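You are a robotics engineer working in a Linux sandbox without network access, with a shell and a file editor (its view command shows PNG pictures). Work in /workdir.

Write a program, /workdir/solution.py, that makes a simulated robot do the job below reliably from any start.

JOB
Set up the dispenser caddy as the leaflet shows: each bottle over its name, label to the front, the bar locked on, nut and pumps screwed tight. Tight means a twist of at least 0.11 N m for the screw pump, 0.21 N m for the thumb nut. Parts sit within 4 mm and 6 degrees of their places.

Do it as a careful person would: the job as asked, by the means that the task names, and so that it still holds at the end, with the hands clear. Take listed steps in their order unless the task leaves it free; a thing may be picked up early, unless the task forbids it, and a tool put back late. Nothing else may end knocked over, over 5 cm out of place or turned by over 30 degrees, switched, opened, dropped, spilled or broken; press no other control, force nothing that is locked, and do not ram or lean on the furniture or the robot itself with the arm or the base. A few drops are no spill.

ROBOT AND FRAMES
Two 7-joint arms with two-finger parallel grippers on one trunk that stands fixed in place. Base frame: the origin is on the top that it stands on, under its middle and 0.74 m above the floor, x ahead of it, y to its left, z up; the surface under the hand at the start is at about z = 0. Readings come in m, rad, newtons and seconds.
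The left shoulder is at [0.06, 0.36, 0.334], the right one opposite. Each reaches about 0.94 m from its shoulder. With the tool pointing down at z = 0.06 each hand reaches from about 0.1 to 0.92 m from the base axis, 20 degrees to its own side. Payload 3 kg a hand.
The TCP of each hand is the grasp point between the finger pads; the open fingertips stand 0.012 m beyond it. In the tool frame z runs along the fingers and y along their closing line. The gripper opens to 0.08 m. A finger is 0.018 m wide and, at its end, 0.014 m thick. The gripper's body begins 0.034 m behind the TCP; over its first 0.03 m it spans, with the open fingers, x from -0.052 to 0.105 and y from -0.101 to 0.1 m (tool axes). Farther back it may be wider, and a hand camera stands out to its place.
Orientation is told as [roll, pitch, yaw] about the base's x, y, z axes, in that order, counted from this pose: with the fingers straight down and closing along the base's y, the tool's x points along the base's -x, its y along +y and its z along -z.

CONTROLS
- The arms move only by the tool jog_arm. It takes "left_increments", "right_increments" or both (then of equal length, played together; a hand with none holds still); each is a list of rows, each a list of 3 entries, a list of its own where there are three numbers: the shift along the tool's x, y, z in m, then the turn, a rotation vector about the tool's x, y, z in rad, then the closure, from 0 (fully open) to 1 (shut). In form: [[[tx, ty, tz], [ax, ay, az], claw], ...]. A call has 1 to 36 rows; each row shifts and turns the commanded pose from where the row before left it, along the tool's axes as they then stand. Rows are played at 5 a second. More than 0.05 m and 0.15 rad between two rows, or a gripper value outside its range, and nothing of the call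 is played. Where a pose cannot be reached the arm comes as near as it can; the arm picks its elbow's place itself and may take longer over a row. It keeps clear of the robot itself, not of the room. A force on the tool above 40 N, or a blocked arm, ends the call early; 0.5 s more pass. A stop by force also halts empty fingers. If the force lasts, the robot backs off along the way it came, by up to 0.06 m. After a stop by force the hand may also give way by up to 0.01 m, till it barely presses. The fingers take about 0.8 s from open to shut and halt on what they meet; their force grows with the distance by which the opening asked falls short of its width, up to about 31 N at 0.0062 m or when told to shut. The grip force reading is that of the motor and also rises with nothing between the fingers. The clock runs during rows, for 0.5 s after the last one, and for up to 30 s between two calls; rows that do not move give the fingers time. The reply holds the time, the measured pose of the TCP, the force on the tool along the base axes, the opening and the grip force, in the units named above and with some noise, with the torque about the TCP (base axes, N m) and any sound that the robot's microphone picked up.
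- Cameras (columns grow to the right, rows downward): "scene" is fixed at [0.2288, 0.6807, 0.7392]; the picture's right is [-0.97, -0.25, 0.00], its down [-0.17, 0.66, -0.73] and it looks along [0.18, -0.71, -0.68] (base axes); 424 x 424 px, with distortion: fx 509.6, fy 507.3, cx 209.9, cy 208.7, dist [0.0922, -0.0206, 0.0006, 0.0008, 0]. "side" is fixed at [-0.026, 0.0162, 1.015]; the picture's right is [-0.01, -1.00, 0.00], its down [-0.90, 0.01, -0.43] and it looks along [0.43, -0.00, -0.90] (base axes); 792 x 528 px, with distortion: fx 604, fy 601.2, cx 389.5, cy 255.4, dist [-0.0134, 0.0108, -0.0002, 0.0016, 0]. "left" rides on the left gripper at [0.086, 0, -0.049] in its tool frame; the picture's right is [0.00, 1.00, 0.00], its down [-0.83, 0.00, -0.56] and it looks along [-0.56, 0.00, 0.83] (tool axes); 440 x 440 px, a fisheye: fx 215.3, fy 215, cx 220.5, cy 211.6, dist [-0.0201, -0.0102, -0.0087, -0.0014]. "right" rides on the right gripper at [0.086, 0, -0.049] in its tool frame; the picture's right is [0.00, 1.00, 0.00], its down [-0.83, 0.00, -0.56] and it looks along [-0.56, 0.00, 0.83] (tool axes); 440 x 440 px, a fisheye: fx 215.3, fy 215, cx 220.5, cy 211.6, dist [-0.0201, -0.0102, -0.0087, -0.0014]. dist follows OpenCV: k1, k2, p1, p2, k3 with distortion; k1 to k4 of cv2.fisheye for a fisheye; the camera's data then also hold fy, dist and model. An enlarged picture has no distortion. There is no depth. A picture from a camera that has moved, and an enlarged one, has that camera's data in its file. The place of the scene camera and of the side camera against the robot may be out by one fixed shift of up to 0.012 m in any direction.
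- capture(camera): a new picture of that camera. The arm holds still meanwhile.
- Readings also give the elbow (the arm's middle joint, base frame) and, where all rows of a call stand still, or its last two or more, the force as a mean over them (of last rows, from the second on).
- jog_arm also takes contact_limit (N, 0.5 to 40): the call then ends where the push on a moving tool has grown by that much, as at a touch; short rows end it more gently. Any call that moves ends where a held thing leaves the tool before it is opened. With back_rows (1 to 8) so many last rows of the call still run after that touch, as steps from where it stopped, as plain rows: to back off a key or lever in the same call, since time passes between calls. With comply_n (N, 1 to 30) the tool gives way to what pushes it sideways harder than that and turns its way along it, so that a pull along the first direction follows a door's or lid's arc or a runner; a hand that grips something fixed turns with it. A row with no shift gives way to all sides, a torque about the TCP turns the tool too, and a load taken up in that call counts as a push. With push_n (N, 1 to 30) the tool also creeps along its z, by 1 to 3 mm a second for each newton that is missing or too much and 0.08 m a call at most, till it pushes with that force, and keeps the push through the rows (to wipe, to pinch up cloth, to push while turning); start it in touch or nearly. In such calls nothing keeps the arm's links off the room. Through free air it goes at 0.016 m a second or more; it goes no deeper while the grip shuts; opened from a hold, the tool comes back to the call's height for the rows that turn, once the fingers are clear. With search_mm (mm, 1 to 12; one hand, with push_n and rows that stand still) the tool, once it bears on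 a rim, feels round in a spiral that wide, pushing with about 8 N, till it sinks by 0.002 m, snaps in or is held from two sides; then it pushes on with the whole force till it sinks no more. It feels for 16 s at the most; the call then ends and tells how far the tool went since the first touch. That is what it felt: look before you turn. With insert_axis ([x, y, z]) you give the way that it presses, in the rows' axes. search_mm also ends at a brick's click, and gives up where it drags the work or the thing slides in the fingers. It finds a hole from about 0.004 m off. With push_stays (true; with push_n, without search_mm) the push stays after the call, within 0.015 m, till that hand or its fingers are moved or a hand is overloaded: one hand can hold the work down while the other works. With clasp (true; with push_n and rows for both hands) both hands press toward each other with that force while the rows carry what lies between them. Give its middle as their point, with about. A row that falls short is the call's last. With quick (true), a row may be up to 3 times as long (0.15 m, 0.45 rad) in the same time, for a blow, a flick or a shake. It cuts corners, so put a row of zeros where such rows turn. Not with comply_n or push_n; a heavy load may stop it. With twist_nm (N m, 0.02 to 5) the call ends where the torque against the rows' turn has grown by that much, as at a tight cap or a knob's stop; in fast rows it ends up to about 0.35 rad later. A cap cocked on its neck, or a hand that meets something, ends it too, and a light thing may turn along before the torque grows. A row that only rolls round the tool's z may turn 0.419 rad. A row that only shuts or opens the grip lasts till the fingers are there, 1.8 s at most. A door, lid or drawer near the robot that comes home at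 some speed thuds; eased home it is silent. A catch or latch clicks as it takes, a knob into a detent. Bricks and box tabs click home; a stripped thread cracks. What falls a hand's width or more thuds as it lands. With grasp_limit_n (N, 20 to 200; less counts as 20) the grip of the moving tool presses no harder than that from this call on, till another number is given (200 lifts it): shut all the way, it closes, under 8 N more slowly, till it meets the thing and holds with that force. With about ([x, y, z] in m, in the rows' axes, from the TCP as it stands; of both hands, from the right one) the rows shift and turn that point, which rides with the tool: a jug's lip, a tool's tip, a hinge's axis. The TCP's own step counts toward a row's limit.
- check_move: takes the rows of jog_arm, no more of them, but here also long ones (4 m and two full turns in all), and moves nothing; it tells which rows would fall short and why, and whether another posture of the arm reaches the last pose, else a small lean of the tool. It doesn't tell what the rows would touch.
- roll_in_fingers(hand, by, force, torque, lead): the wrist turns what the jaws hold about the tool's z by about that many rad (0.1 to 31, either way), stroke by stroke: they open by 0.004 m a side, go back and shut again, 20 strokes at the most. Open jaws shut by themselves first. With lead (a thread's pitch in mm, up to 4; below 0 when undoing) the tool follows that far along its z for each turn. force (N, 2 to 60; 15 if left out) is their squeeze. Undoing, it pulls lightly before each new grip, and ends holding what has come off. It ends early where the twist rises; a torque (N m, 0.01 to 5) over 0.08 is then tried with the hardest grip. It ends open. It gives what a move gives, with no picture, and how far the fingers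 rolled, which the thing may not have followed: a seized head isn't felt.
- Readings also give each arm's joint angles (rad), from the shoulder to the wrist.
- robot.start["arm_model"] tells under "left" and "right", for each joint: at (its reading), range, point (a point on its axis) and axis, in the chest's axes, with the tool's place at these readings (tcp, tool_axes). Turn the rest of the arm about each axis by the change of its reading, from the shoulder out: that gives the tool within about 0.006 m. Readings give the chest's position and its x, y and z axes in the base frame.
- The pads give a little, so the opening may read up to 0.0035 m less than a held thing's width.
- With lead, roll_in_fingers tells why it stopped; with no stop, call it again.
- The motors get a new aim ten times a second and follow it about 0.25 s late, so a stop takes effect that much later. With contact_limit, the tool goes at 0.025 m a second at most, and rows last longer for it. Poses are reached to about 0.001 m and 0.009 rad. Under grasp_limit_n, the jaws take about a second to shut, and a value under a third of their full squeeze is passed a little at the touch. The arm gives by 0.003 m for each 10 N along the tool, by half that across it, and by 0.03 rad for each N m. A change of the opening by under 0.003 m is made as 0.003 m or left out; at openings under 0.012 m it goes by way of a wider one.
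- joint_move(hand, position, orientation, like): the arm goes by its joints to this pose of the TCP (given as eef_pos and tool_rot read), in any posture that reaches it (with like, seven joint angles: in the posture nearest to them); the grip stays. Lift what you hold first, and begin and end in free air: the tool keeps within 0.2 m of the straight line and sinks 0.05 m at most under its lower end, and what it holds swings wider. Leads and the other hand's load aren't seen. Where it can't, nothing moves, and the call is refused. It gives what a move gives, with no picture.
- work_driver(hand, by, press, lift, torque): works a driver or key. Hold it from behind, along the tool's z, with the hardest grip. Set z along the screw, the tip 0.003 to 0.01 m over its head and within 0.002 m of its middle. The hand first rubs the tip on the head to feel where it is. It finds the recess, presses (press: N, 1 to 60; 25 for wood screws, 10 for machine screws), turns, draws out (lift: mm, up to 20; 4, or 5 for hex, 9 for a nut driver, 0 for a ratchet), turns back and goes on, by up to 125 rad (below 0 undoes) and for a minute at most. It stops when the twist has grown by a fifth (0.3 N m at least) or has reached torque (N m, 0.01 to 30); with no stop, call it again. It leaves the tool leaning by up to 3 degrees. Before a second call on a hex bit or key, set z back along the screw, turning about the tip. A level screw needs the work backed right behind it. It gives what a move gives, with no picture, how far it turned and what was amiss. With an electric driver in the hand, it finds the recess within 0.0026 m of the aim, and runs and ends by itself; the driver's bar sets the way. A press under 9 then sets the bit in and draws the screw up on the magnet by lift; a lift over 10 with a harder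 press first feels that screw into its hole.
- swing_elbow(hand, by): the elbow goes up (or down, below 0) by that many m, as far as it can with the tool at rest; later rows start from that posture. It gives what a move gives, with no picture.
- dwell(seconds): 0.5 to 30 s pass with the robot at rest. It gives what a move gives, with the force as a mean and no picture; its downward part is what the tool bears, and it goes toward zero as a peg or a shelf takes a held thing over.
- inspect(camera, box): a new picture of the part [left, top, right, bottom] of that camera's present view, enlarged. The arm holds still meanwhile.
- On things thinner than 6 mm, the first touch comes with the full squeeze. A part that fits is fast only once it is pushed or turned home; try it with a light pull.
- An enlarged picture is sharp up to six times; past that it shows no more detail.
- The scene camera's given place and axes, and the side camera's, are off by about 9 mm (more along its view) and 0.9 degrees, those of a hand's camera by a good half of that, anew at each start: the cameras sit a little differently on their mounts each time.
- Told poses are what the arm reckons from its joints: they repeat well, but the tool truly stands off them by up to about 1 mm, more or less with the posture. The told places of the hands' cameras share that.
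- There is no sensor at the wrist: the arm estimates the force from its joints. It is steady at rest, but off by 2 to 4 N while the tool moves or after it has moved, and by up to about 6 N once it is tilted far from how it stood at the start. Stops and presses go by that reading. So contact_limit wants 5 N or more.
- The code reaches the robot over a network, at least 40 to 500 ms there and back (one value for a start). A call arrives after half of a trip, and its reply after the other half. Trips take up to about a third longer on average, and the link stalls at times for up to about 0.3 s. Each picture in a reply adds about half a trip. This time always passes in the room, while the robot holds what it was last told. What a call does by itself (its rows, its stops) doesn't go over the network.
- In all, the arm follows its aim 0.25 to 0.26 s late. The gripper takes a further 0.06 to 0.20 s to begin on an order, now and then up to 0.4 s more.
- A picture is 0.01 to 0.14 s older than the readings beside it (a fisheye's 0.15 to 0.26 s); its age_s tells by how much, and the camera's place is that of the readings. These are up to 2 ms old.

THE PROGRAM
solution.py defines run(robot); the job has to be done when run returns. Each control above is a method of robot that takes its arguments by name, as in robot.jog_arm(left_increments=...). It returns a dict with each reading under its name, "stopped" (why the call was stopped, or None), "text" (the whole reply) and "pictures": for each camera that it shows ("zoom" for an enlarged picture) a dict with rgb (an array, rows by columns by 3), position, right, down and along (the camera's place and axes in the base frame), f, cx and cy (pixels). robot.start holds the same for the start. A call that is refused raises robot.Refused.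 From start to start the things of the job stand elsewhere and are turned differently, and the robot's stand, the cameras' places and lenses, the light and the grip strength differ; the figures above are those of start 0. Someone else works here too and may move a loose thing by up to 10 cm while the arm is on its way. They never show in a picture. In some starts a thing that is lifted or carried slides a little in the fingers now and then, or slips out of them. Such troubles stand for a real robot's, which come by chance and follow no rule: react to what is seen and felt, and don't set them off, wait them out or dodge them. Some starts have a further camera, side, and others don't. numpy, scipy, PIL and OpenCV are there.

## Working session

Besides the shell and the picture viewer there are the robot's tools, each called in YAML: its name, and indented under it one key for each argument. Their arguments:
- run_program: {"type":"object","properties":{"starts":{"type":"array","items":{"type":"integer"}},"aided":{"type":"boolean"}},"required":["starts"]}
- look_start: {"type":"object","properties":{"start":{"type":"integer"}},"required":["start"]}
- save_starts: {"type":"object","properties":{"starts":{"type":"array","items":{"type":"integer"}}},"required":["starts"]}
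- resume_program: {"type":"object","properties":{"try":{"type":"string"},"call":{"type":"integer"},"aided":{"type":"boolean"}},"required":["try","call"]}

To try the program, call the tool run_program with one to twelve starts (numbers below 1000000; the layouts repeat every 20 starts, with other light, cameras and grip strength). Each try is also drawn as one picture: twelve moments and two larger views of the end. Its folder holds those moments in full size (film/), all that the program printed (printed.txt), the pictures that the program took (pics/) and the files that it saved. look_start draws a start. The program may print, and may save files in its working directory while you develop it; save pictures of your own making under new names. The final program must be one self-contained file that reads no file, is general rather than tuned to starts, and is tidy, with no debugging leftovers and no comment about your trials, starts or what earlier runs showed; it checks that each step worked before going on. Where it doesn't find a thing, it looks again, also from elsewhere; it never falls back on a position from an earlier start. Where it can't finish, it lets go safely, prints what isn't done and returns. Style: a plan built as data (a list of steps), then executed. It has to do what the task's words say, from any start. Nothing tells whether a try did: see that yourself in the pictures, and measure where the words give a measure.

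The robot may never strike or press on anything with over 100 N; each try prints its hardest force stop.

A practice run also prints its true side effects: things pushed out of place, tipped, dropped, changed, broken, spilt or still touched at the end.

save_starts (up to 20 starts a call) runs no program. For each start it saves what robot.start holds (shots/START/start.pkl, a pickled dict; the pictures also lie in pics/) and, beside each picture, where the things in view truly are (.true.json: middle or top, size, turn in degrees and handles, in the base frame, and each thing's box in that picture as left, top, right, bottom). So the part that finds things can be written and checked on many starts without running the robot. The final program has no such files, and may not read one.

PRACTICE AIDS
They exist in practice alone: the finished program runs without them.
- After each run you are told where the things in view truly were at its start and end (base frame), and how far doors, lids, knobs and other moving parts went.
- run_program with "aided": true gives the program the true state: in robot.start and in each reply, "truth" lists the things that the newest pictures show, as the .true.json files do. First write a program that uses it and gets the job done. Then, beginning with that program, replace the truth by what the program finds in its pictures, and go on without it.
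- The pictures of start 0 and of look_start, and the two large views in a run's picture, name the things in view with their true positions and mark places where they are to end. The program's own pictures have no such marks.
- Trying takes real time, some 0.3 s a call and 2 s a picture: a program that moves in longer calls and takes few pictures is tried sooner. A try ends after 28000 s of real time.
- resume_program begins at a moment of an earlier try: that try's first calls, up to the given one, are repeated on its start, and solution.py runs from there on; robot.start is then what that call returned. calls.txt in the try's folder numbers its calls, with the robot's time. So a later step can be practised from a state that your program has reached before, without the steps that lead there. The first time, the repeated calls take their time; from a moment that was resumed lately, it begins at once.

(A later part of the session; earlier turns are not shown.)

```bash
cd /workdir && cat src/g_job.py
```

```text
# ----------------------------------------------------------------- the job

SURVEY = [('left', 0.42), ('left', 0.13), ('right', -0.38), ('right', -0.12)]
NOOKS = [(0.15, 0.15), (0.15, -0.15), (0.5, -0.4), (0.5, 0.45), (0.15, 0.6), (0.2, -0.52)]
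NUDGES = [0 * Z] + [0.003 * compass(angle) for angle in angles(6)]
RIM = 0.025     # up to what height above its seat a part rests on the rim of a hole or on the stud
SLIDES = [(0.001, 0.008, 0.04), (0.003, 0.08, 0.12), (0.007, 0.25, 0.12)]    # shift, pitch and roll in the fingers
ROLLS = np.linspace(-0.3, 0.3, 17)      # how far a pump may roll as the fingers shut
LAGS = np.arange(-0.15, 1.1, 0.15)      # how far a pump may stay behind the fingers that turn it
NUT_TORQUE, NUT_TORQUE_LIMIT, COLLAR_TORQUE = 0.37, 0.6, 0.35
NUT_TURN, COLLAR_TURN = 37.6, 12.6      # from being set on until they meet their seats


class Job:
    def __init__(self, robot):
        self.rig = Rig(robot)
        self.arms, self.busy = list(self.rig.arms.values()), None
        self.leaflet, self.rest = Item(leaflet_shape(), name='leaflet', twins=[spin(HALF * Z)]), Thing(rest_shape())
        self.caddy = Item(caddy_shape(), name='caddy', twins=[spin(HALF * Z)])
        self.stand = Item(stand_shape(), name='pump stand')
        self.bottles = {name: make_bottle(name, colour) for name, colour in zip(POCKETS, ('brown', 'green', 'white'))}
        self.bar, self.nut, self.pumps = make_bar(), make_nut(), [make_pump() for _ in POCKETS]
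        self.items = [self.leaflet, self.caddy, self.stand, *self.bottles.values(), self.bar, *self.pumps, self.nut]
        self.scene = Scene(robot_body() + self.items + [self.rest])
        for name, x in POCKETS.items():
            self.bottles[name].goals = [Place(frame((x, 0, POCKET_FLOOR)), self.caddy, (0.13, 0.026))]
        self.bar.goals = [Place(frame((BAR_MIDDLE, 0, POST_TOP)), self.caddy, (0.05, 0.032), aside=0.06)]
        self.nut.goals = [Place(standing((POST, 0, NUT_LOOSE), yaw), self.caddy, (0.04, 0.016), 0.0025,
                                thread=NUT_LOOSE - BAR_TOP) for yaw in angles(12)]
        self.necks = {name: Place(frame((x, 0, COLLAR_LOOSE)), self.caddy, (TUBE + 0.03, 0.018), 0.0025,
                                  thread=COLLAR_LOOSE - COLLAR_TIGHT) for name, x in POCKETS.items()}
        self.holes = [Place(standing((x, 0, STAND_TOP), yaw), self.stand, (TUBE + 0.025, TUBE + 0.008), 0.04)
                      for x in STAND_HOLES for yaw in angles(12)]
        self.fitted = {}    # the parts that are in their places for good, with their poses on the caddy
        self.loads = []     # what the hands held at the last trouble

    def fit_in(self, part, offset):
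        """From now on a part is one with the caddy."""
        self.caddy.shape, self.fitted[part] = self.caddy.shape.joined(part.shape, offset), offset
        for group in (self.items, self.scene.members, self.pumps):
            if part in group:
                group.remove(part)

    # moving about

    def travel(self, arm, goal):
        """Move a hand: directly, or by way of its parking place, the middle of the table or a step to its side."""
        room = Room(self.scene.without(arm.held))
        for via in ([], [PARKING[arm.side]], [CROSSING], [shifted(arm.pose, 0.4 * arm.shoulder * Y + 0.05 * Z)]):
            routes = [arm.route(a, b, room, arm.opening, arm.load) for a, b in zip([arm.pose] + via, via + [goal])]
            if all(routes) and room.clearance(arm, via, arm.opening, arm.load) > ROOMY:
                for route in routes:
                    arm.travel(route)
                return
        raise Trouble(f'there is no clear way for the {arm.side} arm')

    def park(self, arm):
        if separation(arm.pose, PARKING[arm.side])[0] > 0.02:
            self.travel(arm, PARKING[arm.side])

    def use(self, arm):
        """Clear the way for one arm."""
        self.busy = arm
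        self.park(arm.other)

    # looking

    def seats(self, item):
        """The poses that a part has in the places made for it, with their play."""
        if item in self.pumps and self.stand.pose is not None:
            yield [hole.pose for hole in self.holes], RESTING
        if self.caddy.pose is None:
            return
        if item in self.pumps:
            yield [neck.pose @ standing(-0.002 * Z, yaw) for neck in self.necks.values() for yaw in angles(8)], THREADED
        elif item is self.nut:
            yield [self.caddy.pose @ frame((POST, 0, z)) for z in (NUT_LOOSE, BAR_TOP)], THREADED
        elif item.goals:
            yield [item.goals[0].pose], SEATED

    def on_rest(self, item):
        return item is self.bar and abs(item.pose[2, 3] - REST_TOP) < 0.004 and tilt_of(item.pose) < 0.05

    def find(self, item, views, former):
        hints, known = list(self.seats(item)), [] if former is None else [former]
        if known:
            near = [([pose for pose in poses if separation(pose, former)[0] < 0.012], play) for poses, play in hints]
            hints = near + [(known, RESTING)] + hints
        fit = locate(item, hints, views, self.scene.without(item))
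        if fit.fair or fit.good:
            item.pose = min((fit.pose @ turn for turn in item.same),
                            key=lambda pose: 9 * tilt_of(pose) + sum(separation(pose, old)[1] for old in known))
            if self.on_rest(item):
                self.rest.pose = item.pose @ frame((0.005, 0, -REST_TOP))

    def confirm(self, item, views, slack):
        """Whether views bear out an item's pose, or at least don't speak against it; it follows them beyond a slack."""
        evidence = evidence_on(item, views, self.scene)
        fit = evidence.follow(item.pose, [0.3 * RESTING, RESTING])
        if fit.present and item.drift(fit.pose) > slack:
            item.pose = fit.pose
        return fit.present or fit.area < 0.002 and evidence.rate(item.pose).support > -0.1

    def take_stock(self, views, items, slack, anew=None):
        """Check some items against views, and look anew for those that are not where they were."""
        doubtful = {item: item.pose for item in items
                    if item is anew or item.pose is None or not self.confirm(item, views, slack)}
        for item in doubtful:
            item.pose = None
        for item, former in doubtful.items():
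            self.find(item, views, former)

    def overview(self):
        views = []
        for side, y in SURVEY:
            arm = self.rig.arms[side]
            self.use(arm)
            self.travel(arm, frame((0.4, y, 0.36), rotation(0.5 * Y) @ DOWN))
            arm.open()
            views.append(arm.look())
        return views

    def look_round(self, item, views, arms):
        """A close view of an item from a side that the views so far leave out."""
        points, outward = marks_on(item)
        others, room = self.scene.without(item).things, Room(self.scene)

        def sight(eye):
            clear = unhidden(np.array(eye), points, others)
            return clear, clear & (np.sum(unit(eye - points) * outward, 1) > 0.37)

        @lru_cache(None)
        def worth(eye):
            clear, facing = sight(eye)
            repeats = sum(np.linalg.norm(eye - view.eye) < 0.1 for view in views)
            return 2 * clear.mean() + 8 * (facing & fresh).mean() - repeats

        fresh = ~np.any([sight(view.eye)[1] for view in views] + [np.zeros(len(points), bool)], 0)
        options = [(cost + arm.strain(pose) + (2 if views else 0.4) * (arm is not self.busy) - worth(eye), arm, pose)
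                   for cost, eye, pose in viewpoints(item.middle) for arm in arms if not arm.held]
        for _, arm, pose in by_cost(options):
            if pose[2, 3] > 0.16 and room.clearance(arm, [pose], FULL_OPENING) > 0.025:
                self.use(arm)
                route = arm.route(arm.pose, pose, room, FULL_OPENING)
                if route and arm.reaches(pose):
                    arm.travel(route)
                    arm.open()
                    return arm.look(item.corners)
        raise Trouble(f'there is no way to look at the {item.name}')

    def views_of(self, item, count, arms):
        views = []
        for _ in range(count):
            views.append(self.look_round(item, views, arms))
        return views

    def search(self, item):
        """Look for a missing item behind other things and in the corners of the table."""
        hides = [thing.middle for thing in (self.caddy, self.stand) if thing.pose is not None]
        for spot in hides + [np.r_[nook, 0.03] for nook in NOOKS]:
            nook = Item(Shape([box(0.1, 0.1, 0.03)]), frame(spot), 'table')
            self.find(item, self.views_of(nook, 2, self.arms), None)
            if item.pose is not None:
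                return
        raise Trouble(f'the {item.name} is nowhere to be seen')

    def examine(self, item):
        """Place an item and its neighbours from close by, and find the label of a bottle."""
        if item.pose is None:
            self.search(item)
        views = []
        for _ in range(6):
            views.append(self.look_round(item, views, self.arms))
            if len(views) > 1:
                centre = item.middle
                near = [other for other in self.items if other.pose is None
                        or other.shape.distance(apply(inverse(other.pose), [centre])) < 0.1]
                self.take_stock(views, near, 0.001, item)
                if item.pose is None or self.caddy.pose is None:
                    raise Trouble(f'the {item.name} or the caddy is not where it was')
                if np.linalg.norm(item.middle - centre) > 0.025:
                    views = []
                elif item.sides != 4 or read_label(item, views, self.scene.without(item)) or len(views) > 3:
                    return
        raise Trouble(f'the {item.name} cannot be made out')

    def refit(self, item, view, plays, slack=0.0, leeway=0.012):
        """Bring an item's pose up to date with one more view."""
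        fit = evidence_on(item, [view], self.scene).follow(item.pose, plays)
        if not fit.present or np.linalg.norm(fit.pose[:3, 3] - item.pose[:3, 3]) > leeway:
            raise Trouble(f'the {item.name} is not where it was')
        if item.drift(fit.pose) > slack:
            item.pose = fit.pose

    def watch(self, part, view):
        """Bring the caddy and a screw part on it up to date with one more view; returns the part's pose on it."""
        offset = inverse(self.caddy.pose) @ part.pose
        self.refit(self.caddy, view, [0.3 * RESTING, RESTING], leeway=0.04)
        part.pose = self.caddy.pose @ standing(np.r_[part.goals[0].offset[:2, 3], offset[2, 3]], heading(offset[:3, 0]))
        evidence, play = evidence_on(part, [view], self.scene), THREADED * (1, 1, 0.6, 1, 1, 0.4)
        if part in self.pumps:
            lag = max(LAGS, key=lambda lag: evidence.sharpen(part.pose @ spin(lag * Z), play).outline - 0.02 * abs(lag))
            part.pose = part.pose @ spin(lag * Z)
        self.refit(part, view, [play, THREADED * (1.5, 1.5, 1, 1, 1, 0.4)])
        part.pose = part.goals[0].threaded(part.pose)
        return inverse(self.caddy.pose) @ part.pose

    # taking and putting

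    def places_for(self, part):
        """A part's goals; then where it can be put down to be gripped afresh: upright, lying, or just as it is held."""
        yield part.goals
        room = Room(self.scene.without(part))
        spots = [standing(spot, yaw) for spot in free_spots(room) for yaw in angles(8)]
        upright = [Place(spot) for spot in spots]
        if part in self.pumps:
            upright = [hole for hole in self.holes if self.stand.pose is not None
                       and room.gap(Thing(part.shape, shifted(hole.pose, 0.005 * Z))) > -0.001]
        elif part is self.bar and self.rest.pose is not None:
            upright += [Place(self.rest.pose @ standing(REST_TOP * Z, yaw)) for yaw in angles(2)]
        yield rated_places(part, upright, final_holds(part, self.arms, room, (-1, 0.6)), room)
        rolled = [rest @ spin(roll * Z) for rest in part.rests if rest[2, 2] < 0.5
                  for roll in angles(part.sides if rest[2, 2] > -0.9 else 1)]
        lifts = [-lowest(part.shape, pose) for pose in rolled]
        flat = [Place(spot @ shifted(pose, lift * Z), slack=0.012, aimed=False, cost=400 * lift)
                for pose, lift in zip(rolled, lifts) for spot in spots]
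        slanted = [backed(frame(part.spot, rotation(side * Z) @ rotation(lean * Y) @ DOWN), 0.005)
                   for side in angles(part.sides) for lean in angles(4) + TURN / 8]
        onward = [(2.5 if grasp[2, 2] < 0 else 10, arm, grasp) for arm in self.arms for grasp in slanted
                  if grasp[2, 2] > 0 or part in self.pumps or lowest(hand_shape(40), grasp) > 0.002]
        yield rated_places(part, flat, final_holds(part, self.arms, room, (0.6, 1.1)) + onward, room)
        yield from (places_as_held(part, arm.grasp, room) for arm in self.arms if arm.held is part)

    def plan_pick(self, part, fineness):
        """Arm, grasp, way out and place for moving a part, best to a goal or to where it can go on from; or None."""
        scene, arms = self.scene.without(part), {arm: 0.2 * (arm is not self.busy) for arm in self.arms}
        picks, better, doubtful = Picks(part, scene, arms, fineness), [], []

        def promising():
            for places in self.places_for(part):
                dead_ends = []
                for *plan, place in picks.towards(places):
                    if place in dead_ends:
                        continue
                    if not better or any(Picks(replace(part, pose=place.pose), scene, arms).towards(better)):
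                        yield *plan, place
                        continue
                    doubtful.append((*plan, place))
                    dead_ends.append(place)
                    if len(dead_ends) > 7:
                        break
                better.extend(places)
            yield from doubtful

        for arm, grasp, way, place in promising():
            self.use(arm)
            if arm.reaches(part.pose @ grasp, shifted(part.pose @ grasp, way[-1]), place.pose @ grasp):
                return arm, grasp, way, place
        return None

    def draw_out(self, part):
        """Slide a part that lies where it cannot be taken into the open; not far if what it lies on may go along."""
        moved = [part, self.rest] if self.on_rest(part) else [part]
        reach = 0.041 if lowest(part.shape, part.pose) > 0.007 else 0.28
        room, whole = Room(self.scene.without(*moved)), Room(self.scene)
        touches = by_cost((arm.strain(hand) + 20 * np.linalg.norm(spot - part.middle) + 10 * opening
                           + part.tried(arm, hand), arm, hand, opening)
                          for spot, hand, opening in touches_on(part) for arm in self.arms)
        touches = ((arm, hand, opening) for _, arm, hand, opening in touches
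                   if hand_fits(arm, hand, opening, room) > SNUG and arm.posture(hand) is not None
< truncated lines 271-297 >
...shift, pitch, roll in SLIDES:
            plays.append(freedom((shift, min(shift, 0.0015), shift), (0.007, pitch, 0.007), arm.pose[:3, :3]))
            if part.grip(arm.grasp).round:
                plays[-1][3:, 5] = roll * part.pose[:3, 2]
        try:
            self.refit(part, view, plays, slack, 0.04)
        except Trouble:
            return False
        if part in self.pumps and place in part.goals:
            part.pose = swivelled(part, view.detail, self.scene.without(part), ROLLS)
        arm.grasp = inverse(part.pose) @ arm.pose
        if place.anchor and anchor_in_view:
            self.refit(place.anchor, view, [0.3 * RESTING, RESTING], slack)
        return True

    def set_down(self, arm, place):
        """Lower the held part from the entrance of a place until it sits there; returns whether it does."""
        part, room = arm.held, Room(self.scene.without(arm.held))

        def hand(offset):
            return shifted(place.pose, offset) @ arm.grasp

        def excess():
            return part.pose[2, 3] - place.pose[2, 3]

        for stage, height in enumerate(place.stops[1:] + place.stops[-1:] if place.aimed else ()):
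            if (not self.take_aim(arm, place, stage == 0 or not place.aside)
                    or hand_fits(arm, hand(0 * Z), part.opening(arm.grasp), room) < SNUG / 2):
                return False
            level = hand(excess() * Z)
            if arm.move([level, level, hand(height * Z)], SLOW, contact_limit=10):
                return False
        for nudge in NUDGES[:None if place.anchor else 1]:
            above, home = hand(nudge + place.stops[-1] * Z), hand(nudge - 0.003 * Z)
            arm.go([above], SLOW)
            arm.trim(above)
            arm.move([home], GENTLE, contact_limit=7)
            for effort in (partial(arm.move, [home], GENTLE, contact_limit=10), arm.feel_in):
                if place.anchor and place.slack <= excess() < RIM:
                    effort()
            if excess() < place.slack:
                return True
            arm.go([shifted(arm.pose, (above[2, 3] - arm.pose[2, 3]) * Z)], SLOW)
            if not self.take_aim(arm, place, not place.aside, 0.002):
                break
        return False

    def deliver(self, arm, *planned):
        """Put the held part down as planned, or else into the best kind of place that will have it."""
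        part, failed = arm.held, []
        for places in itertools.chain([planned], self.places_for(part)):
            room = Room(self.scene.without(part))
            routes = ((place, way_to_place(arm, part, arm.grasp, arm.pose, place, room))
                      for _, place in by_cost((arm.strain(one.pose @ arm.grasp) + one.cost, one) for one in places)
                      if all(separation(place.pose, other.pose)[0] > 0.001 for other in failed))
            place, route = next(((place, route) for place, route in routes
                                 if route and arm.reaches(place.pose @ arm.grasp)), (None, None))
            if place:
                arm.travel(route)
                if self.set_down(arm, place):
                    return arm.let_go()
                arm.go([shifted(arm.pose, (place.stops[0] + place.pose[2, 3] - part.pose[2, 3]) * Z)], SLOW)
                failed.append(place)
        raise Trouble(f'the {part.name} cannot be put down')

    def bring(self, choose):
        """Move a part until it is seen to sit in one of its goals; returns it."""
        for _ in range(7):
            part = choose()
            self.examine(part)
            if part is not choose():
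                continue
            if any(goal.holds(part) for goal in part.goals):
                return part
            if Room(self.scene.without(part, self.caddy)).gap(Thing(part.shape, part.goals[0].pose)) < 0:
                raise Trouble(f'something lies in the place of the {part.name}')
            plan = self.plan_pick(part, 1) or self.plan_pick(part, 3)
            if not plan:
                self.draw_out(part)
                continue
            arm, grasp, way_out, place = plan
            part.tries.append((arm, part.pose @ grasp))
            self.refit(part, self.approach(arm, part, grasp), [0.3 * RESTING, RESTING])
            arm.take(part, grasp)
            arm.go([shifted(arm.pose, offset) for offset in way_out], SLOW, contact_limit=14)
            part.goals[0].turned = 0.0
            self.deliver(arm, place)
        raise Trouble(f'the {part.name} does not stay in its place')

    # screwing

    def plan_stroke(self, part, sides, angle):
        """Arm, grasp and sweep for turning a screw part in by up to an angle, from one of some sides with costs."""
        room = Room(self.scene.without(part))
        part.pose = part.goals[0].threaded(part.pose)
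        for sweep in (angle, 0.7 * angle, 0.4 * angle):
            options = []
            for arm, (side, cost) in itertools.product(self.arms, sides.items()):
                grasp = frame(part.spot, rotation(side * Z) @ DOWN)
                poses = [part.pose @ grasp @ spin(share * sweep * Z) for share in np.linspace(0, 1, 12)]
                options.append((cost + max(map(arm.strain, poses)) + 0.5 * (arm is not self.busy), arm, grasp, poses))
            for _, arm, grasp, poses in by_cost(options):
                if room.clearance(arm, poses, part.opening(grasp)) > SNUG:
                    self.use(arm)
                    route = arm.route(arm.pose, backed(poses[0]), Room(self.scene), part.opening(grasp))
                    if route and arm.reaches(poses[0], poses[-1]):
                        return arm, grasp, sweep
        raise Trouble(f'there is no room to turn the {part.name}')

    def stroke(self, part, sides, angle, pitch, force, pace, **limits):
        """Turn a screw part in by up to an angle; returns whether a torque limit was met, and its pose on the caddy."""
        arm, grasp, sweep = self.plan_stroke(part, sides, angle)
        self.watch(part, self.approach(arm, part, grasp))
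        arm.take(part, grasp, force)
        goal, start = part.goals[0], arm.pose
        goal.turned += sweep
        stopped = arm.turn(sweep, pitch, pace, **limits)
        goal.turned += separation(start, arm.pose)[1] - sweep
        arm.let_go()
        if stopped and 'torque' not in stopped:
            raise Trouble(f'the arm was stopped at the {part.name}: {stopped}')
        return bool(stopped), self.watch(part, arm.look(part.corners))

    def pump_for(self, name):
        """The pump on a bottle, or else the handiest of those that are on none."""
        def order(pump):
            if pump.pose is None:
                return 1, 9
            on = [other for other, neck in self.necks.items() if separation(neck.pose, pump.pose)[0] < 0.015]
            if on:
                return 0 if name in on else 2, 0
            return 1, round(tilt_of(pump.pose)) + 0.01 * self.pumps.index(pump)
        pump = min(self.pumps, key=order)
        pump.goals = [self.necks[name]]
        return pump

    # the steps

    def get_bearings(self):
        for arm in self.arms:
            arm.camera.error = frame()
            arm.go([shifted(arm.pose, max(0.43 - arm.pose[2, 3], 0) * Z)])
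        for item in self.items:
            item.pose = None
        views = self.overview()
        self.scene.find_sides(views)
        self.take_stock(views, [self.leaflet, self.caddy, self.stand, *self.bottles.values()], 0)
        if self.caddy.pose is None or self.leaflet.pose is None:
            raise Trouble('the caddy or the leaflet is not in sight')
        self.scene.back = max(thing.corners[:, 0].max() for thing in (self.caddy, self.leaflet))
        for arm in self.arms[::-1]:
            close = self.views_of(self.caddy, 5, [arm])
            if calibrate(arm.camera, self.caddy, close, Scene(robot_body() + [self.leaflet])) > 0.0025:
                raise Trouble(f'the views of the {arm.side} camera do not agree')
        self.scene.find_sides(views)
        self.take_stock(views, [item for item in self.items if item is not self.caddy], 0)

    def seat(self, part):
        self.fit_in(self.bring(lambda: part), part.goals[0].offset)

    def seat_bottle(self, name):
        self.seat(self.bottles[name])

    def seat_bar(self):
        self.seat(self.bar)

    def screw_nut(self):
        """Run the nut down in long strokes; once it has resisted two short, slow ones, give it a last twist."""
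        nut, sides, resisted = self.bring(lambda: self.nut), dict.fromkeys(angles(12), 0), 0
        for _ in range(32):
            ahead, before = NUT_TURN - nut.goals[0].turned, self.caddy.pose
            if ahead > 0.3 and not resisted:
                met, offset = self.stroke(nut, sides, min(ahead, HALF), NUT_PITCH, LIGHTEST, EASY, twist_nm=NUT_TORQUE)
            else:
                angle = np.clip(-ahead, 0.35, 0.7)
                met, offset = self.stroke(nut, sides, angle, NUT_PITCH, HARDEST, GENTLE, twist_nm=NUT_TORQUE)
            resisted = resisted + 1 if met or separation(before, self.caddy.pose)[1] > 0.1 else 0
            if resisted > 1 and offset[2, 3] < BAR_TOP + 0.0025:
                self.stroke(nut, sides, 0.45, NUT_PITCH, HARDEST, EASY, twist_nm=NUT_TORQUE_LIMIT)
                return self.fit_in(nut, frame((POST, 0, BAR_TOP)))
            if resisted > 3:
                break
        raise Trouble('the nut does not come tight on the bar')

    def screw_pump(self, name):
        """Turn a pump in until it is down, stays behind in light fingers and does not yield to a firm last twist."""
        pump, neck, lags = self.bring(lambda: self.pump_for(name)), self.necks[name], 0
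        yaw, sides = heading((inverse(self.caddy.pose) @ pump.pose)[:3, 0]), {-QUARTER: 0, QUARTER: 0.4}
        if not neck.turned:
            neck.first_yaw = yaw
        neck.turned -= wrap(neck.turned + yaw - neck.first_yaw)
        for _ in range(14):
            angle = 0.6 if lags else np.clip(COLLAR_TURN + 0.5 - neck.turned, 0.6, HALF)
            offset = self.stroke(pump, sides, angle, COLLAR_PITCH, LIGHTEST, STEADY)[1]
            lag = wrap(neck.turned + heading(offset[:3, 0]) - neck.first_yaw)
            neck.turned, lags = neck.turned - lag, lags + 1 if lag > 0.25 else 0
            if lags + (neck.turned > COLLAR_TURN - 0.3) > 1 and offset[2, 3] < COLLAR_TIGHT + 0.0025:
                last = self.stroke(pump, sides, 0.4, COLLAR_PITCH, FIRM, EASY, twist_nm=COLLAR_TORQUE)[1]
                if separation(offset, last)[1] < 0.15:
                    return self.fit_in(pump, standing((POCKETS[name], 0, COLLAR_TIGHT), heading(last[:3, 0])))
        raise Trouble(f'the pump of the {name} does not come tight')

    def check_all(self):
        """See that every part still sits in its place, and take the hands away."""
        views = self.views_of(self.caddy, 2, self.arms)
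        self.take_stock(views, [self.caddy], 0)
        if self.caddy.pose is None:
            raise Trouble('the caddy is not where it was')
        for part, offset in self.fitted.items():
            part.pose = self.caddy.pose @ offset
        apart = replace(self.scene, members=[*self.scene.without(self.caddy).members, *self.fitted,
                                             Thing(caddy_shape(), self.caddy.pose)])
        for part in self.fitted:
            if evidence_on(part, views, apart).rate(part.pose).match < 0.5:
                raise Trouble(f'the {part.name} is not seen in its place')
        for arm in self.arms:
            self.park(arm)

    # after trouble

    def stand_back(self):
        """Take the hands out of what they were doing; they keep a loose part."""
        self.rig.call('dwell', seconds=1)
        for arm in self.arms:
            part = arm.held
            if part and not any(goal.holds(part) for goal in part.goals):
                arm.move([shifted(arm.pose, max(0.15 - lowest(part.shape, part.pose), 0) * Z)], SLOW, contact_limit=14)
            elif not part and arm.closure == 1 and arm.opening > 0.003:
                arm.abandon()
            elif arm.pose[2, 3] < 0.16 and (part or Room(self.scene).clearance(arm, [backed(arm.pose)], 0) > 0):
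                arm.let_go()

    def recover(self):
        """See where everything is now, and put down what is held; at first without carrying it round the table."""
        self.stand_back()
        self.pumps = self.pumps[1:] + self.pumps[:1]
        former, self.loads = self.loads, [arm.held for arm in self.arms]
        views = [arm.look() for arm in self.arms] if any(self.loads) and self.loads != former else self.overview()
        self.take_stock(views, [item for item in self.items if item not in self.loads], 0.004)
        if self.caddy.pose is None:
            self.search(self.caddy)
        self.empty_hands()

    def empty_hands(self):
        for arm in self.arms:
            if arm.held:
                self.use(arm)
                self.deliver(arm)

    def leave(self):
        """End with empty hands that are clear of everything."""
        for action in (self.stand_back, self.empty_hands, *[arm.abandon for arm in self.arms if arm.held],
                       *[partial(self.park, arm) for arm in self.arms]):
            try:
                action()
            except Exception as trouble:
                print('trouble:', trouble)


@dataclass
class Step:
    """What to do, and for which bottles; among these the order is free."""
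    task: str
    action: object
    names: tuple = ((),)


EACH_BOTTLE = [(name,) for name in POCKETS]
PLAN = [
    Step('find the things on the table', Job.get_bearings),
    Step('stand the {} over its name, label to the front', Job.seat_bottle, EACH_BOTTLE),
    Step('lay the bar over the necks and the stud', Job.seat_bar),
    Step('screw the nut tight', Job.screw_nut),
    Step('screw a pump tight on the {}', Job.screw_pump, EACH_BOTTLE),
    Step('check the finished caddy', Job.check_all),
]
ATTEMPTS = 5


def carry_out(job, step):
    """Do a step, with fresh attempts after trouble; returns the tasks that are left undone."""
    waiting, troubled = list(step.names), False
    for _ in range(ATTEMPTS + 2 * len(waiting)):
        try:
            if troubled and step is not PLAN[0]:
                job.recover()
            step.action(job, *waiting[0])
            print('done:', step.task.format(*waiting.pop(0)))
            troubled = False
        except Exception as trouble:
            print('trouble:', trouble)
            waiting, troubled = waiting[1:] + waiting[:1], True
        if not waiting:
            break
    return [step.task.format(*names) for names in waiting]


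def run(robot):
    job, undone = Job(robot), []
    for step in PLAN:
        undone += [step.task.format(*names) for names in step.names] if undone else carry_out(job, step)
    job.leave()
    for task in undone:
        print('NOT DONE:', task)
```

```bash
cd /workdir && sed -n 262,300p src/g_job.py; cat src/f_plan.py
```

```text
        """Slide a part that lies where it cannot be taken into the open; not far if what it lies on may go along."""
        moved = [part, self.rest] if self.on_rest(part) else [part]
        reach = 0.041 if lowest(part.shape, part.pose) > 0.007 else 0.28
        room, whole = Room(self.scene.without(*moved)), Room(self.scene)
        touches = by_cost((arm.strain(hand) + 20 * np.linalg.norm(spot - part.middle) + 10 * opening
                           + part.tried(arm, hand), arm, hand, opening)
                          for spot, hand, opening in touches_on(part) for arm in self.arms)
        touches = ((arm, hand, opening) for _, arm, hand, opening in touches
                   if hand_fits(arm, hand, opening, room) > SNUG and arm.posture(hand) is not None
                   and arm.route(PARKING[arm.side], backed(hand), whole, opening))
        shifts = ways_along(part, self.arms, room, reach)
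        for shift, (arm, hand, opening) in itertools.product(shifts, itertools.islice(touches, 60)):
            end = shifted(hand, shift)
            if (room.clearance(arm, between(hand, end, 0.015, 1) + [backed(end)], opening) > SNUG
                    and arm.route(backed(end), PARKING[arm.side], room, opening)):
                self.use(arm)
                if arm.reaches(hand, end, backed(end)):
                    part.tries.append((arm, hand))
                    arm.grip(opening, LIGHTEST)
                    self.travel(arm, backed(hand))
                    arm.draw(hand, shift)
                    part.pose = shifted(part.pose, shift)
                    return
        raise Trouble(f'there is no way to take the {part.name} and put it down')

    def approach(self, arm, part, grasp):
        """Go to where the hand stands ready to take a part; returns its view from there."""
        arm.grip(part.opening(grasp))
        self.travel(arm, backed(part.pose @ grasp))
        return arm.look(part.corners)

    def take_aim(self, arm, place, anchor_in_view, slack=0.0):
        """See how the held part sits in the fingers and where its place is; returns whether the part is made out."""
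        part, plays = arm.held, []
        view = arm.look(np.vstack([part.corners, apply(place.pose, part.spot)]))
        for shift, pitch, roll in SLIDES:
            plays.append(freedom((shift, min(shift, 0.0015), shift), (0.007, pitch, 0.007), arm.pose[:3, :3]))
            if part.grip(arm.grasp).round:
                plays[-1][3:, 5] = roll * part.pose[:3, 2]
# ---------------------------------------------------------- planning moves

SNUG = 0.0015
BACKS = (0, 0.0025, 0.005, 0.0095, 0.018, 0.025)   # how far short of a grip's spot the hand may stay


@dataclass(eq=False)
class Place:
    """Where a part can be put: a pose on another thing or, with no anchor, on the table."""
    offset: np.ndarray
    anchor: Item = None
    stops: tuple = (0.025,)     # heights above it from which the hand takes aim
    slack: float = 0.003        # how much higher the part may come to rest
    aimed: bool = True          # whether it matters just how the part sits in the fingers
    cost: float = 0.0           # how awkward it is to go on from here
    aside: float = 0.0          # how far the hand keeps to the robot's side at the first stop, to see past the part
    thread: float = 0.0         # how far the part is screwed down from here
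    turned: float = 0.0         # the angle by which the part that sits here has been screwed in
    first_yaw: float = 0.0      # its yaw on the anchor before that

    @property
    def pose(self):
        return self.anchor.pose @ self.offset if self.anchor else self.offset

    def entrance(self, grasp):
        hand = shifted(self.pose, self.stops[0] * Z) @ grasp
        return hand @ frame(-np.sign(hand[0, 1]) * self.aside * Y)

    def threaded(self, pose):
        """A screw part's pose, set upright and no lower than its thread goes."""
        return standing(np.r_[pose[:2, 3], max(pose[2, 3], self.pose[2, 3] - self.thread)], heading(pose[:3, 0]))

    def holds(self, part):
        """Whether a part sits here; a screwed part may have any yaw, and may have sunk along its thread."""
        if part.pose is None or self.anchor.pose is None:
            return False
        step = step_between(self.pose, part.pose, part.pose[:3, 3])
        turn = tilt_of(part.pose) if part.sides > 4 else np.linalg.norm(step[3:])
        return np.hypot(*step[:2]) < 0.004 and -0.0035 - self.thread < step[2] < 0.0035 and turn < 0.1


def by_cost(options):
    """Those of some options, each a cost and more, that can be had at all; the cheapest first."""
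    return sorted((option for option in options if option[0] < np.inf), key=lambda option: option[0])


def hand_fits(arm, pose, opening, room):
    """How much room the hand has on its way in to a pose, or out of it."""
    return room.clearance(arm, [backed(pose, back) for back in (0, 0.012, 0.025, 0.045, STANDOFF)], opening)


def cramp(gap):
    return max(0.008 - gap, 0) / 0.006 if gap > SNUG else np.inf


def holds_on(part, pose, fineness=1):
    """For each direction from which the hand can come at a part: costs and grasps, the hand's poses in its frame."""
    up, holds = pose[2, :3], []
    level = heading(up) if abs(up[2]) < 0.98 else 0.0
    for sides in {grip.sides for grip in part.grips if fineness > 1 or grip.sides <= part.sides}:
        offers = [(0.3 * rank + 40 * back, grip.spot, back)
                  for rank, grip in enumerate(part.grips) if grip.sides == sides
                  for back in BACKS if back < 0.01 or part.shape.distance(grip.spot[None]) < 0.003 - back]
        around = level + angles(sides * fineness) if sides > 4 else angles(sides)
        for side, lean in itertools.product(around, angles(24 * fineness)):
            axes = rotation(side * Z) @ rotation(lean * Y) @ DOWN
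            holds.append([(cost, backed(frame(spot, axes), back)) for cost, spot, back in offers])
    if part.pinch:
        across = rotation(turn_onto(Y, part.pinch.line))
        for side, lean in itertools.product(angles(2), heading((up @ across)[[2, 0]]) + angles(24 * fineness)):
            grasp = frame(part.pinch.spot, across @ rotation(lean * Y) @ rotation(side * Z) @ DOWN)
            holds.append([(3, backed(grasp, back)) for back in part.pinch.backs])
    return [[(cost + 4 * abs(up @ grasp[:3, 1]), grasp) for cost, grasp in group] for group in holds
            if up @ group[0][1][:3, 2] < -0.55 and abs(up @ group[0][1][:3, 1]) < 0.6]


def cheapest_first(options, refine):
    """Refine options, each a cost and more and the cheapest first, into dearer variants; yields these in that order."""
    waiting, count = [], itertools.count()
    for option in itertools.chain(options, [(np.inf,)]):
        while waiting and waiting[0][0] <= option[0]:
            yield heapq.heappop(waiting)[2]
        if option[0] == np.inf:
            return
        for variant in refine(*option):
            if variant[0] < np.inf:
                heapq.heappush(waiting, (variant[0], next(count), variant))


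def ways_out(part, room):
    """Lists of offsets along which a part comes free of its neighbours, the plainest first."""
    axis = part.pose[:3, 2]
    ways = [[(0.03 - part.shape.low[2]) * axis]] if axis[2] > 0.95 else []
    ways.append([0.04 * Z])
    for distance, direction in itertools.product((0.02, 0.045, 0.075, 0.11), [axis, -axis, *map(compass, angles(12))]):
        slide = 0.003 * Z + distance * direction
        if slide[2] > 0:
            ways.append([0.003 * Z, slide, slide + 0.04 * Z])
    allowed = min(room.gap(part), 0) - 0.0015
    for way in ways:
        poses = along_path([shifted(part.pose, offset) for offset in [0 * Z] + way + [way[-1] + 0.1 * Z]], 0.005, 1)
        if all(room.gap(Thing(part.shape, pose)) > allowed for pose in poses):
            yield way


def ways_along(part, arms, room, reach):
    """Shifts along the table, up to some reach, that leave a part easier to take; the best first."""
    grasps = [grasp for group in holds_on(part, part.pose) for _, grasp in group[3::4]]
    grasps = grasps[::len(grasps) // 60 + 1]

    def ease(shift):
        hands = [(arm, shifted(part.pose, shift) @ grasp, part.opening(grasp)) for arm in arms for grasp in grasps]
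        return sum(np.clip(room.clearance(arm, [hand, backed(hand, 0.04)], opening), 0, 0.01) / (1 + strain)
                   for arm, hand, opening in hands if (strain := arm.strain(hand)) < np.inf)

    def is_free(shift):
        moved = Thing(part.shape, shifted(part.pose, shift))
        return room.gap(moved) > allowed and room.scene.on_table(moved.corners, 0.04).all()

    allowed, present, rated = min(room.gap(part), 0.003) - 0.002, ease(0 * Z), []
    for direction in heading(part.pose[:3, 0] if abs(part.pose[2, 2]) > 0.5 else part.pose[:3, 2]) + angles(32):
        free = list(itertools.takewhile(is_free, np.outer(np.arange(0.008, reach, 0.008), compass(direction))))
        rated += [((present - ease(shift)) / (0.12 + np.linalg.norm(shift)), shift) for shift in free[:0:-6]]
    return [shift for cost, shift in by_cost(rated) if cost < 0]


def touches_on(part):
    """Spots all over the top of a part, with the hand's pose and opening as both fingertips or one rest on them."""
    skin = apply(part.pose, part.shape.skin)
    top = skin[skin[:, 2] > skin[:, 2].max() - 0.001]
    spots = [top[np.linalg.norm(top - top.mean(0), axis=1).argmin()]]
    for _ in range(8):
        apart = np.linalg.norm(top[:, None] - spots, axis=2).min(1)
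        if apart.max() > 0.02:
            spots.append(top[apart.argmax()])
    spots = [spot + 0.005 * unit(spots[0] - spot) for spot in spots]
    for yaw, lean, side in itertools.product(angles(24), np.linspace(-1, 1, 11), (0, -1, 1)):
        axes = rotation(yaw * Z) @ rotation(lean * Y) @ DOWN
        tip = axes @ (-0.009 * np.sign(round(axes[2, 0], 3)), side * (FULL_OPENING / 2 + 0.007), 0.012)
        for spot in spots:
            yield spot, frame(spot - tip, axes), abs(side) * FULL_OPENING


def way_to_place(arm, part, grasp, start, place, room):
    """The hand's route with a part to the entrance of a place, or None where it does not fit."""
    hand, entrance = place.pose @ grasp, place.entrance(grasp)
    gap = room.clearance(arm, between(hand, entrance, 0.015, 1), part.width(grasp))
    if min(gap, hand_fits(arm, hand, part.opening(grasp), room)) > SNUG and arm.posture(backed(hand)) is not None:
        return arm.route(start, entrance, room, part.width(grasp), Thing(part.shape, inverse(grasp)))
    return None


class Picks:
    """The ways of taking a part out of a scene that holds everything else; each arm comes with a cost."""

    def __init__(self, part, scene, arms, fineness=1):
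        self.part, self.rest, self.room = part, Room(scene), Room(replace(scene, members=scene.members + [part]))
        self.holds = holds_on(part, part.pose, fineness)
        self.ways = list(itertools.islice(ways_out(part, self.rest), 5))
        hands = [part.pose @ group[0][1] for group in self.holds]
        self.starts = by_cost((cost + arm.strain(hand) + 2 * part.tried(arm, hand), arm, i)
                              for arm, cost in arms.items() for i, hand in enumerate(hands))
        self.leaving, self.in_reach = lru_cache(None)(self.leaving), lru_cache(None)(self.in_reach)

    def leaving(self, arm, i, k):
        """How cramped a hold is, and the way out with it, or None."""
        grasp = self.holds[i][k][1]
        hand = self.part.pose @ grasp
        cost = cramp(hand_fits(arm, hand, self.part.opening(grasp), self.room))
        for way in self.ways if cost < np.inf and arm.posture(hand) is not None else ():
            poses = along_path([shifted(hand, offset) for offset in [0 * Z] + way], 0.012, 1)
            if self.rest.clearance(arm, poses, self.part.width(grasp)) > SNUG:
                return cost, way
        return np.inf, None

    def in_reach(self, arm, i, k):
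        grasp = self.holds[i][k][1]
        return bool(arm.route(PARKING[arm.side], backed(self.part.pose @ grasp), self.room, self.part.opening(grasp)))

    def destinations(self, places, cost, arm, i):
        if any(self.leaving(arm, i, k)[1] for k in range(len(self.holds[i]))):
            for place in places:
                yield cost + arm.strain(place.pose @ self.holds[i][0][1]) + place.cost, arm, i, place

    def variants(self, cost, arm, i, place):
        found = []
        for k, (extra, grasp) in enumerate(self.holds[i]):
            tight, way = self.leaving(arm, i, k)
            if way:
                tight += cramp(hand_fits(arm, place.pose @ grasp, self.part.opening(grasp), self.rest))
                blind = place in self.part.goals and self.part.hides_pointer(grasp)
                found.append((cost + extra + tight + 1.5 * blind, arm, i, k, way, place))
                if tight == 0:
                    break
        return by_cost(found)[:2]

    def towards(self, places):
        """Arm, grasp, way out and place for bringing the part to one of some places, the best first."""
        options = cheapest_first(cheapest_first(self.starts, partial(self.destinations, places)), self.variants)
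        options = (option for option in options if self.in_reach(*option[1:4]))
        for _, arm, i, k, way, place in itertools.islice(options, 40):
            grasp = self.holds[i][k][1]
            if way_to_place(arm, self.part, grasp, shifted(self.part.pose @ grasp, way[-1]), place, self.rest):
                yield arm, grasp, way, place


def free_spots(room):
    """For each arm, the three spots of the table within easy reach that have the most room around them."""
    low = room.points[room.points[:, 2] < 0.2, :2]
    for shoulder in SHOULDERS.values():
        spots = np.array([shoulder * (1, 1, 0) + reach * compass(bearing)
                          for reach in np.arange(0.3, 0.56, 0.03) for bearing in np.arange(-1.5, 1.55, 0.1)])
        spots = spots[room.scene.on_table(spots, 0.1)]
        merits = np.array([min(np.linalg.norm(low - spot[:2], axis=1).min(), room.wall_gap(spot[None]) - 0.06, 0.16)
                           - 0.05 * np.linalg.norm(spot[:2] - (0.35, 0.7 * shoulder[1])) for spot in spots])
        for _ in range(3):
            best = spots[merits.argmax()]
            merits -= np.linalg.norm(spots - best, axis=1) < 0.12
            yield best


def places_as_held(part, grasp, room):
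    """Places on the table that keep the hand upright, however the part lies in it."""
    for spot, yaw in itertools.product(free_spots(room), angles(8)):
        pose = frame(spot, rotation(yaw * Z) @ DOWN) @ inverse(grasp)
        yield Place(shifted(pose, max(-lowest(part.shape, pose), 0.018) * Z), slack=0.02, aimed=False)


def rated_places(part, places, onward, room):
    """The places that have room for a part, each with the cost of the best of some onward holds there."""
    grasps = np.reshape([grasp for _, _, grasp in onward], (-1, 4, 4))

    def onward_cost(place):
        hands = place.pose @ grasps
        level = np.flatnonzero((np.abs(hands[:, 2, 1]) < 0.3) & (hands[:, 2, 2] < -0.55))
        for cost, i in by_cost((onward[i][0] + onward[i][1].strain(hands[i]), i) for i in level)[:6]:
            poses = [hands[i], backed(hands[i]), shifted(backed(hands[i]), 0.05 * Z)]
            if cost < 30 and room.clearance(onward[i][1], poses, part.opening(grasps[i])) > 0.004:
                return cost
        return 30

    return [replace(place, cost=place.cost + onward_cost(place)) for place in places
            if place.anchor or np.isclose(place.pose[2, 3], REST_TOP) or room.gap(Thing(part.shape, place.pose)) > 0.03]


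def final_holds(part, arms, room, leans):
    """Cost, arm and grasp of the best ways of holding a part at its goals, with a lean in some range."""
    options = [(arm.strain(goal.pose @ grasp), arm, grasp, goal.pose @ grasp) for goal in part.goals for arm in arms
               for grasp in (group[:4][-1][1] for group in holds_on(part, goal.pose))
               if leans[0] < HALF - tilt_of(grasp) < leans[1]]
    options = ((cost + cramp(hand_fits(arm, hand, part.opening(grasp), room)), arm, grasp)
               for cost, arm, grasp, hand in by_cost(options) if arm.posture(backed(hand)) is not None)
    return list(itertools.islice((option for option in options if option[0] < np.inf), 60))


def viewpoints(centre):
    """Cost, eye and the hand's poses that put its camera there with a point in view."""
    for azimuth, slant, distance in itertools.product(angles(16), (0.5, 0.8), (0.22, 0.3, 0.4)):
        eye = centre + distance * (np.sin(slant) * compass(azimuth) + np.cos(slant) * Z)
        for dip, skew in ((0, 0), (-0.3, 0), (0.3, 0), (0, -0.6), (0, 0.6)):
            axes = rotation((azimuth + HALF + skew) * Z) @ rotation((CAMERA_SLANT - slant + dip) * Y) @ DOWN
            yield 5 * distance + abs(dip) + abs(skew), tuple(eye), frame(eye - axes @ CAMERA, axes)


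def marks_on(item):
    """Points of an item that are worth seeing, with the directions that they face."""
    if item.sides == 4:
        return map(np.array, zip(*[(grid[i, j], outward) for grid, outward in label_faces(item)
                                   for i in (0, -1) for j in (0, -1)]))
    outward = np.array([compass(angle) for angle in angles(16)])
    return apply(item.pose, item.spot) + 0.012 * outward, outward
```

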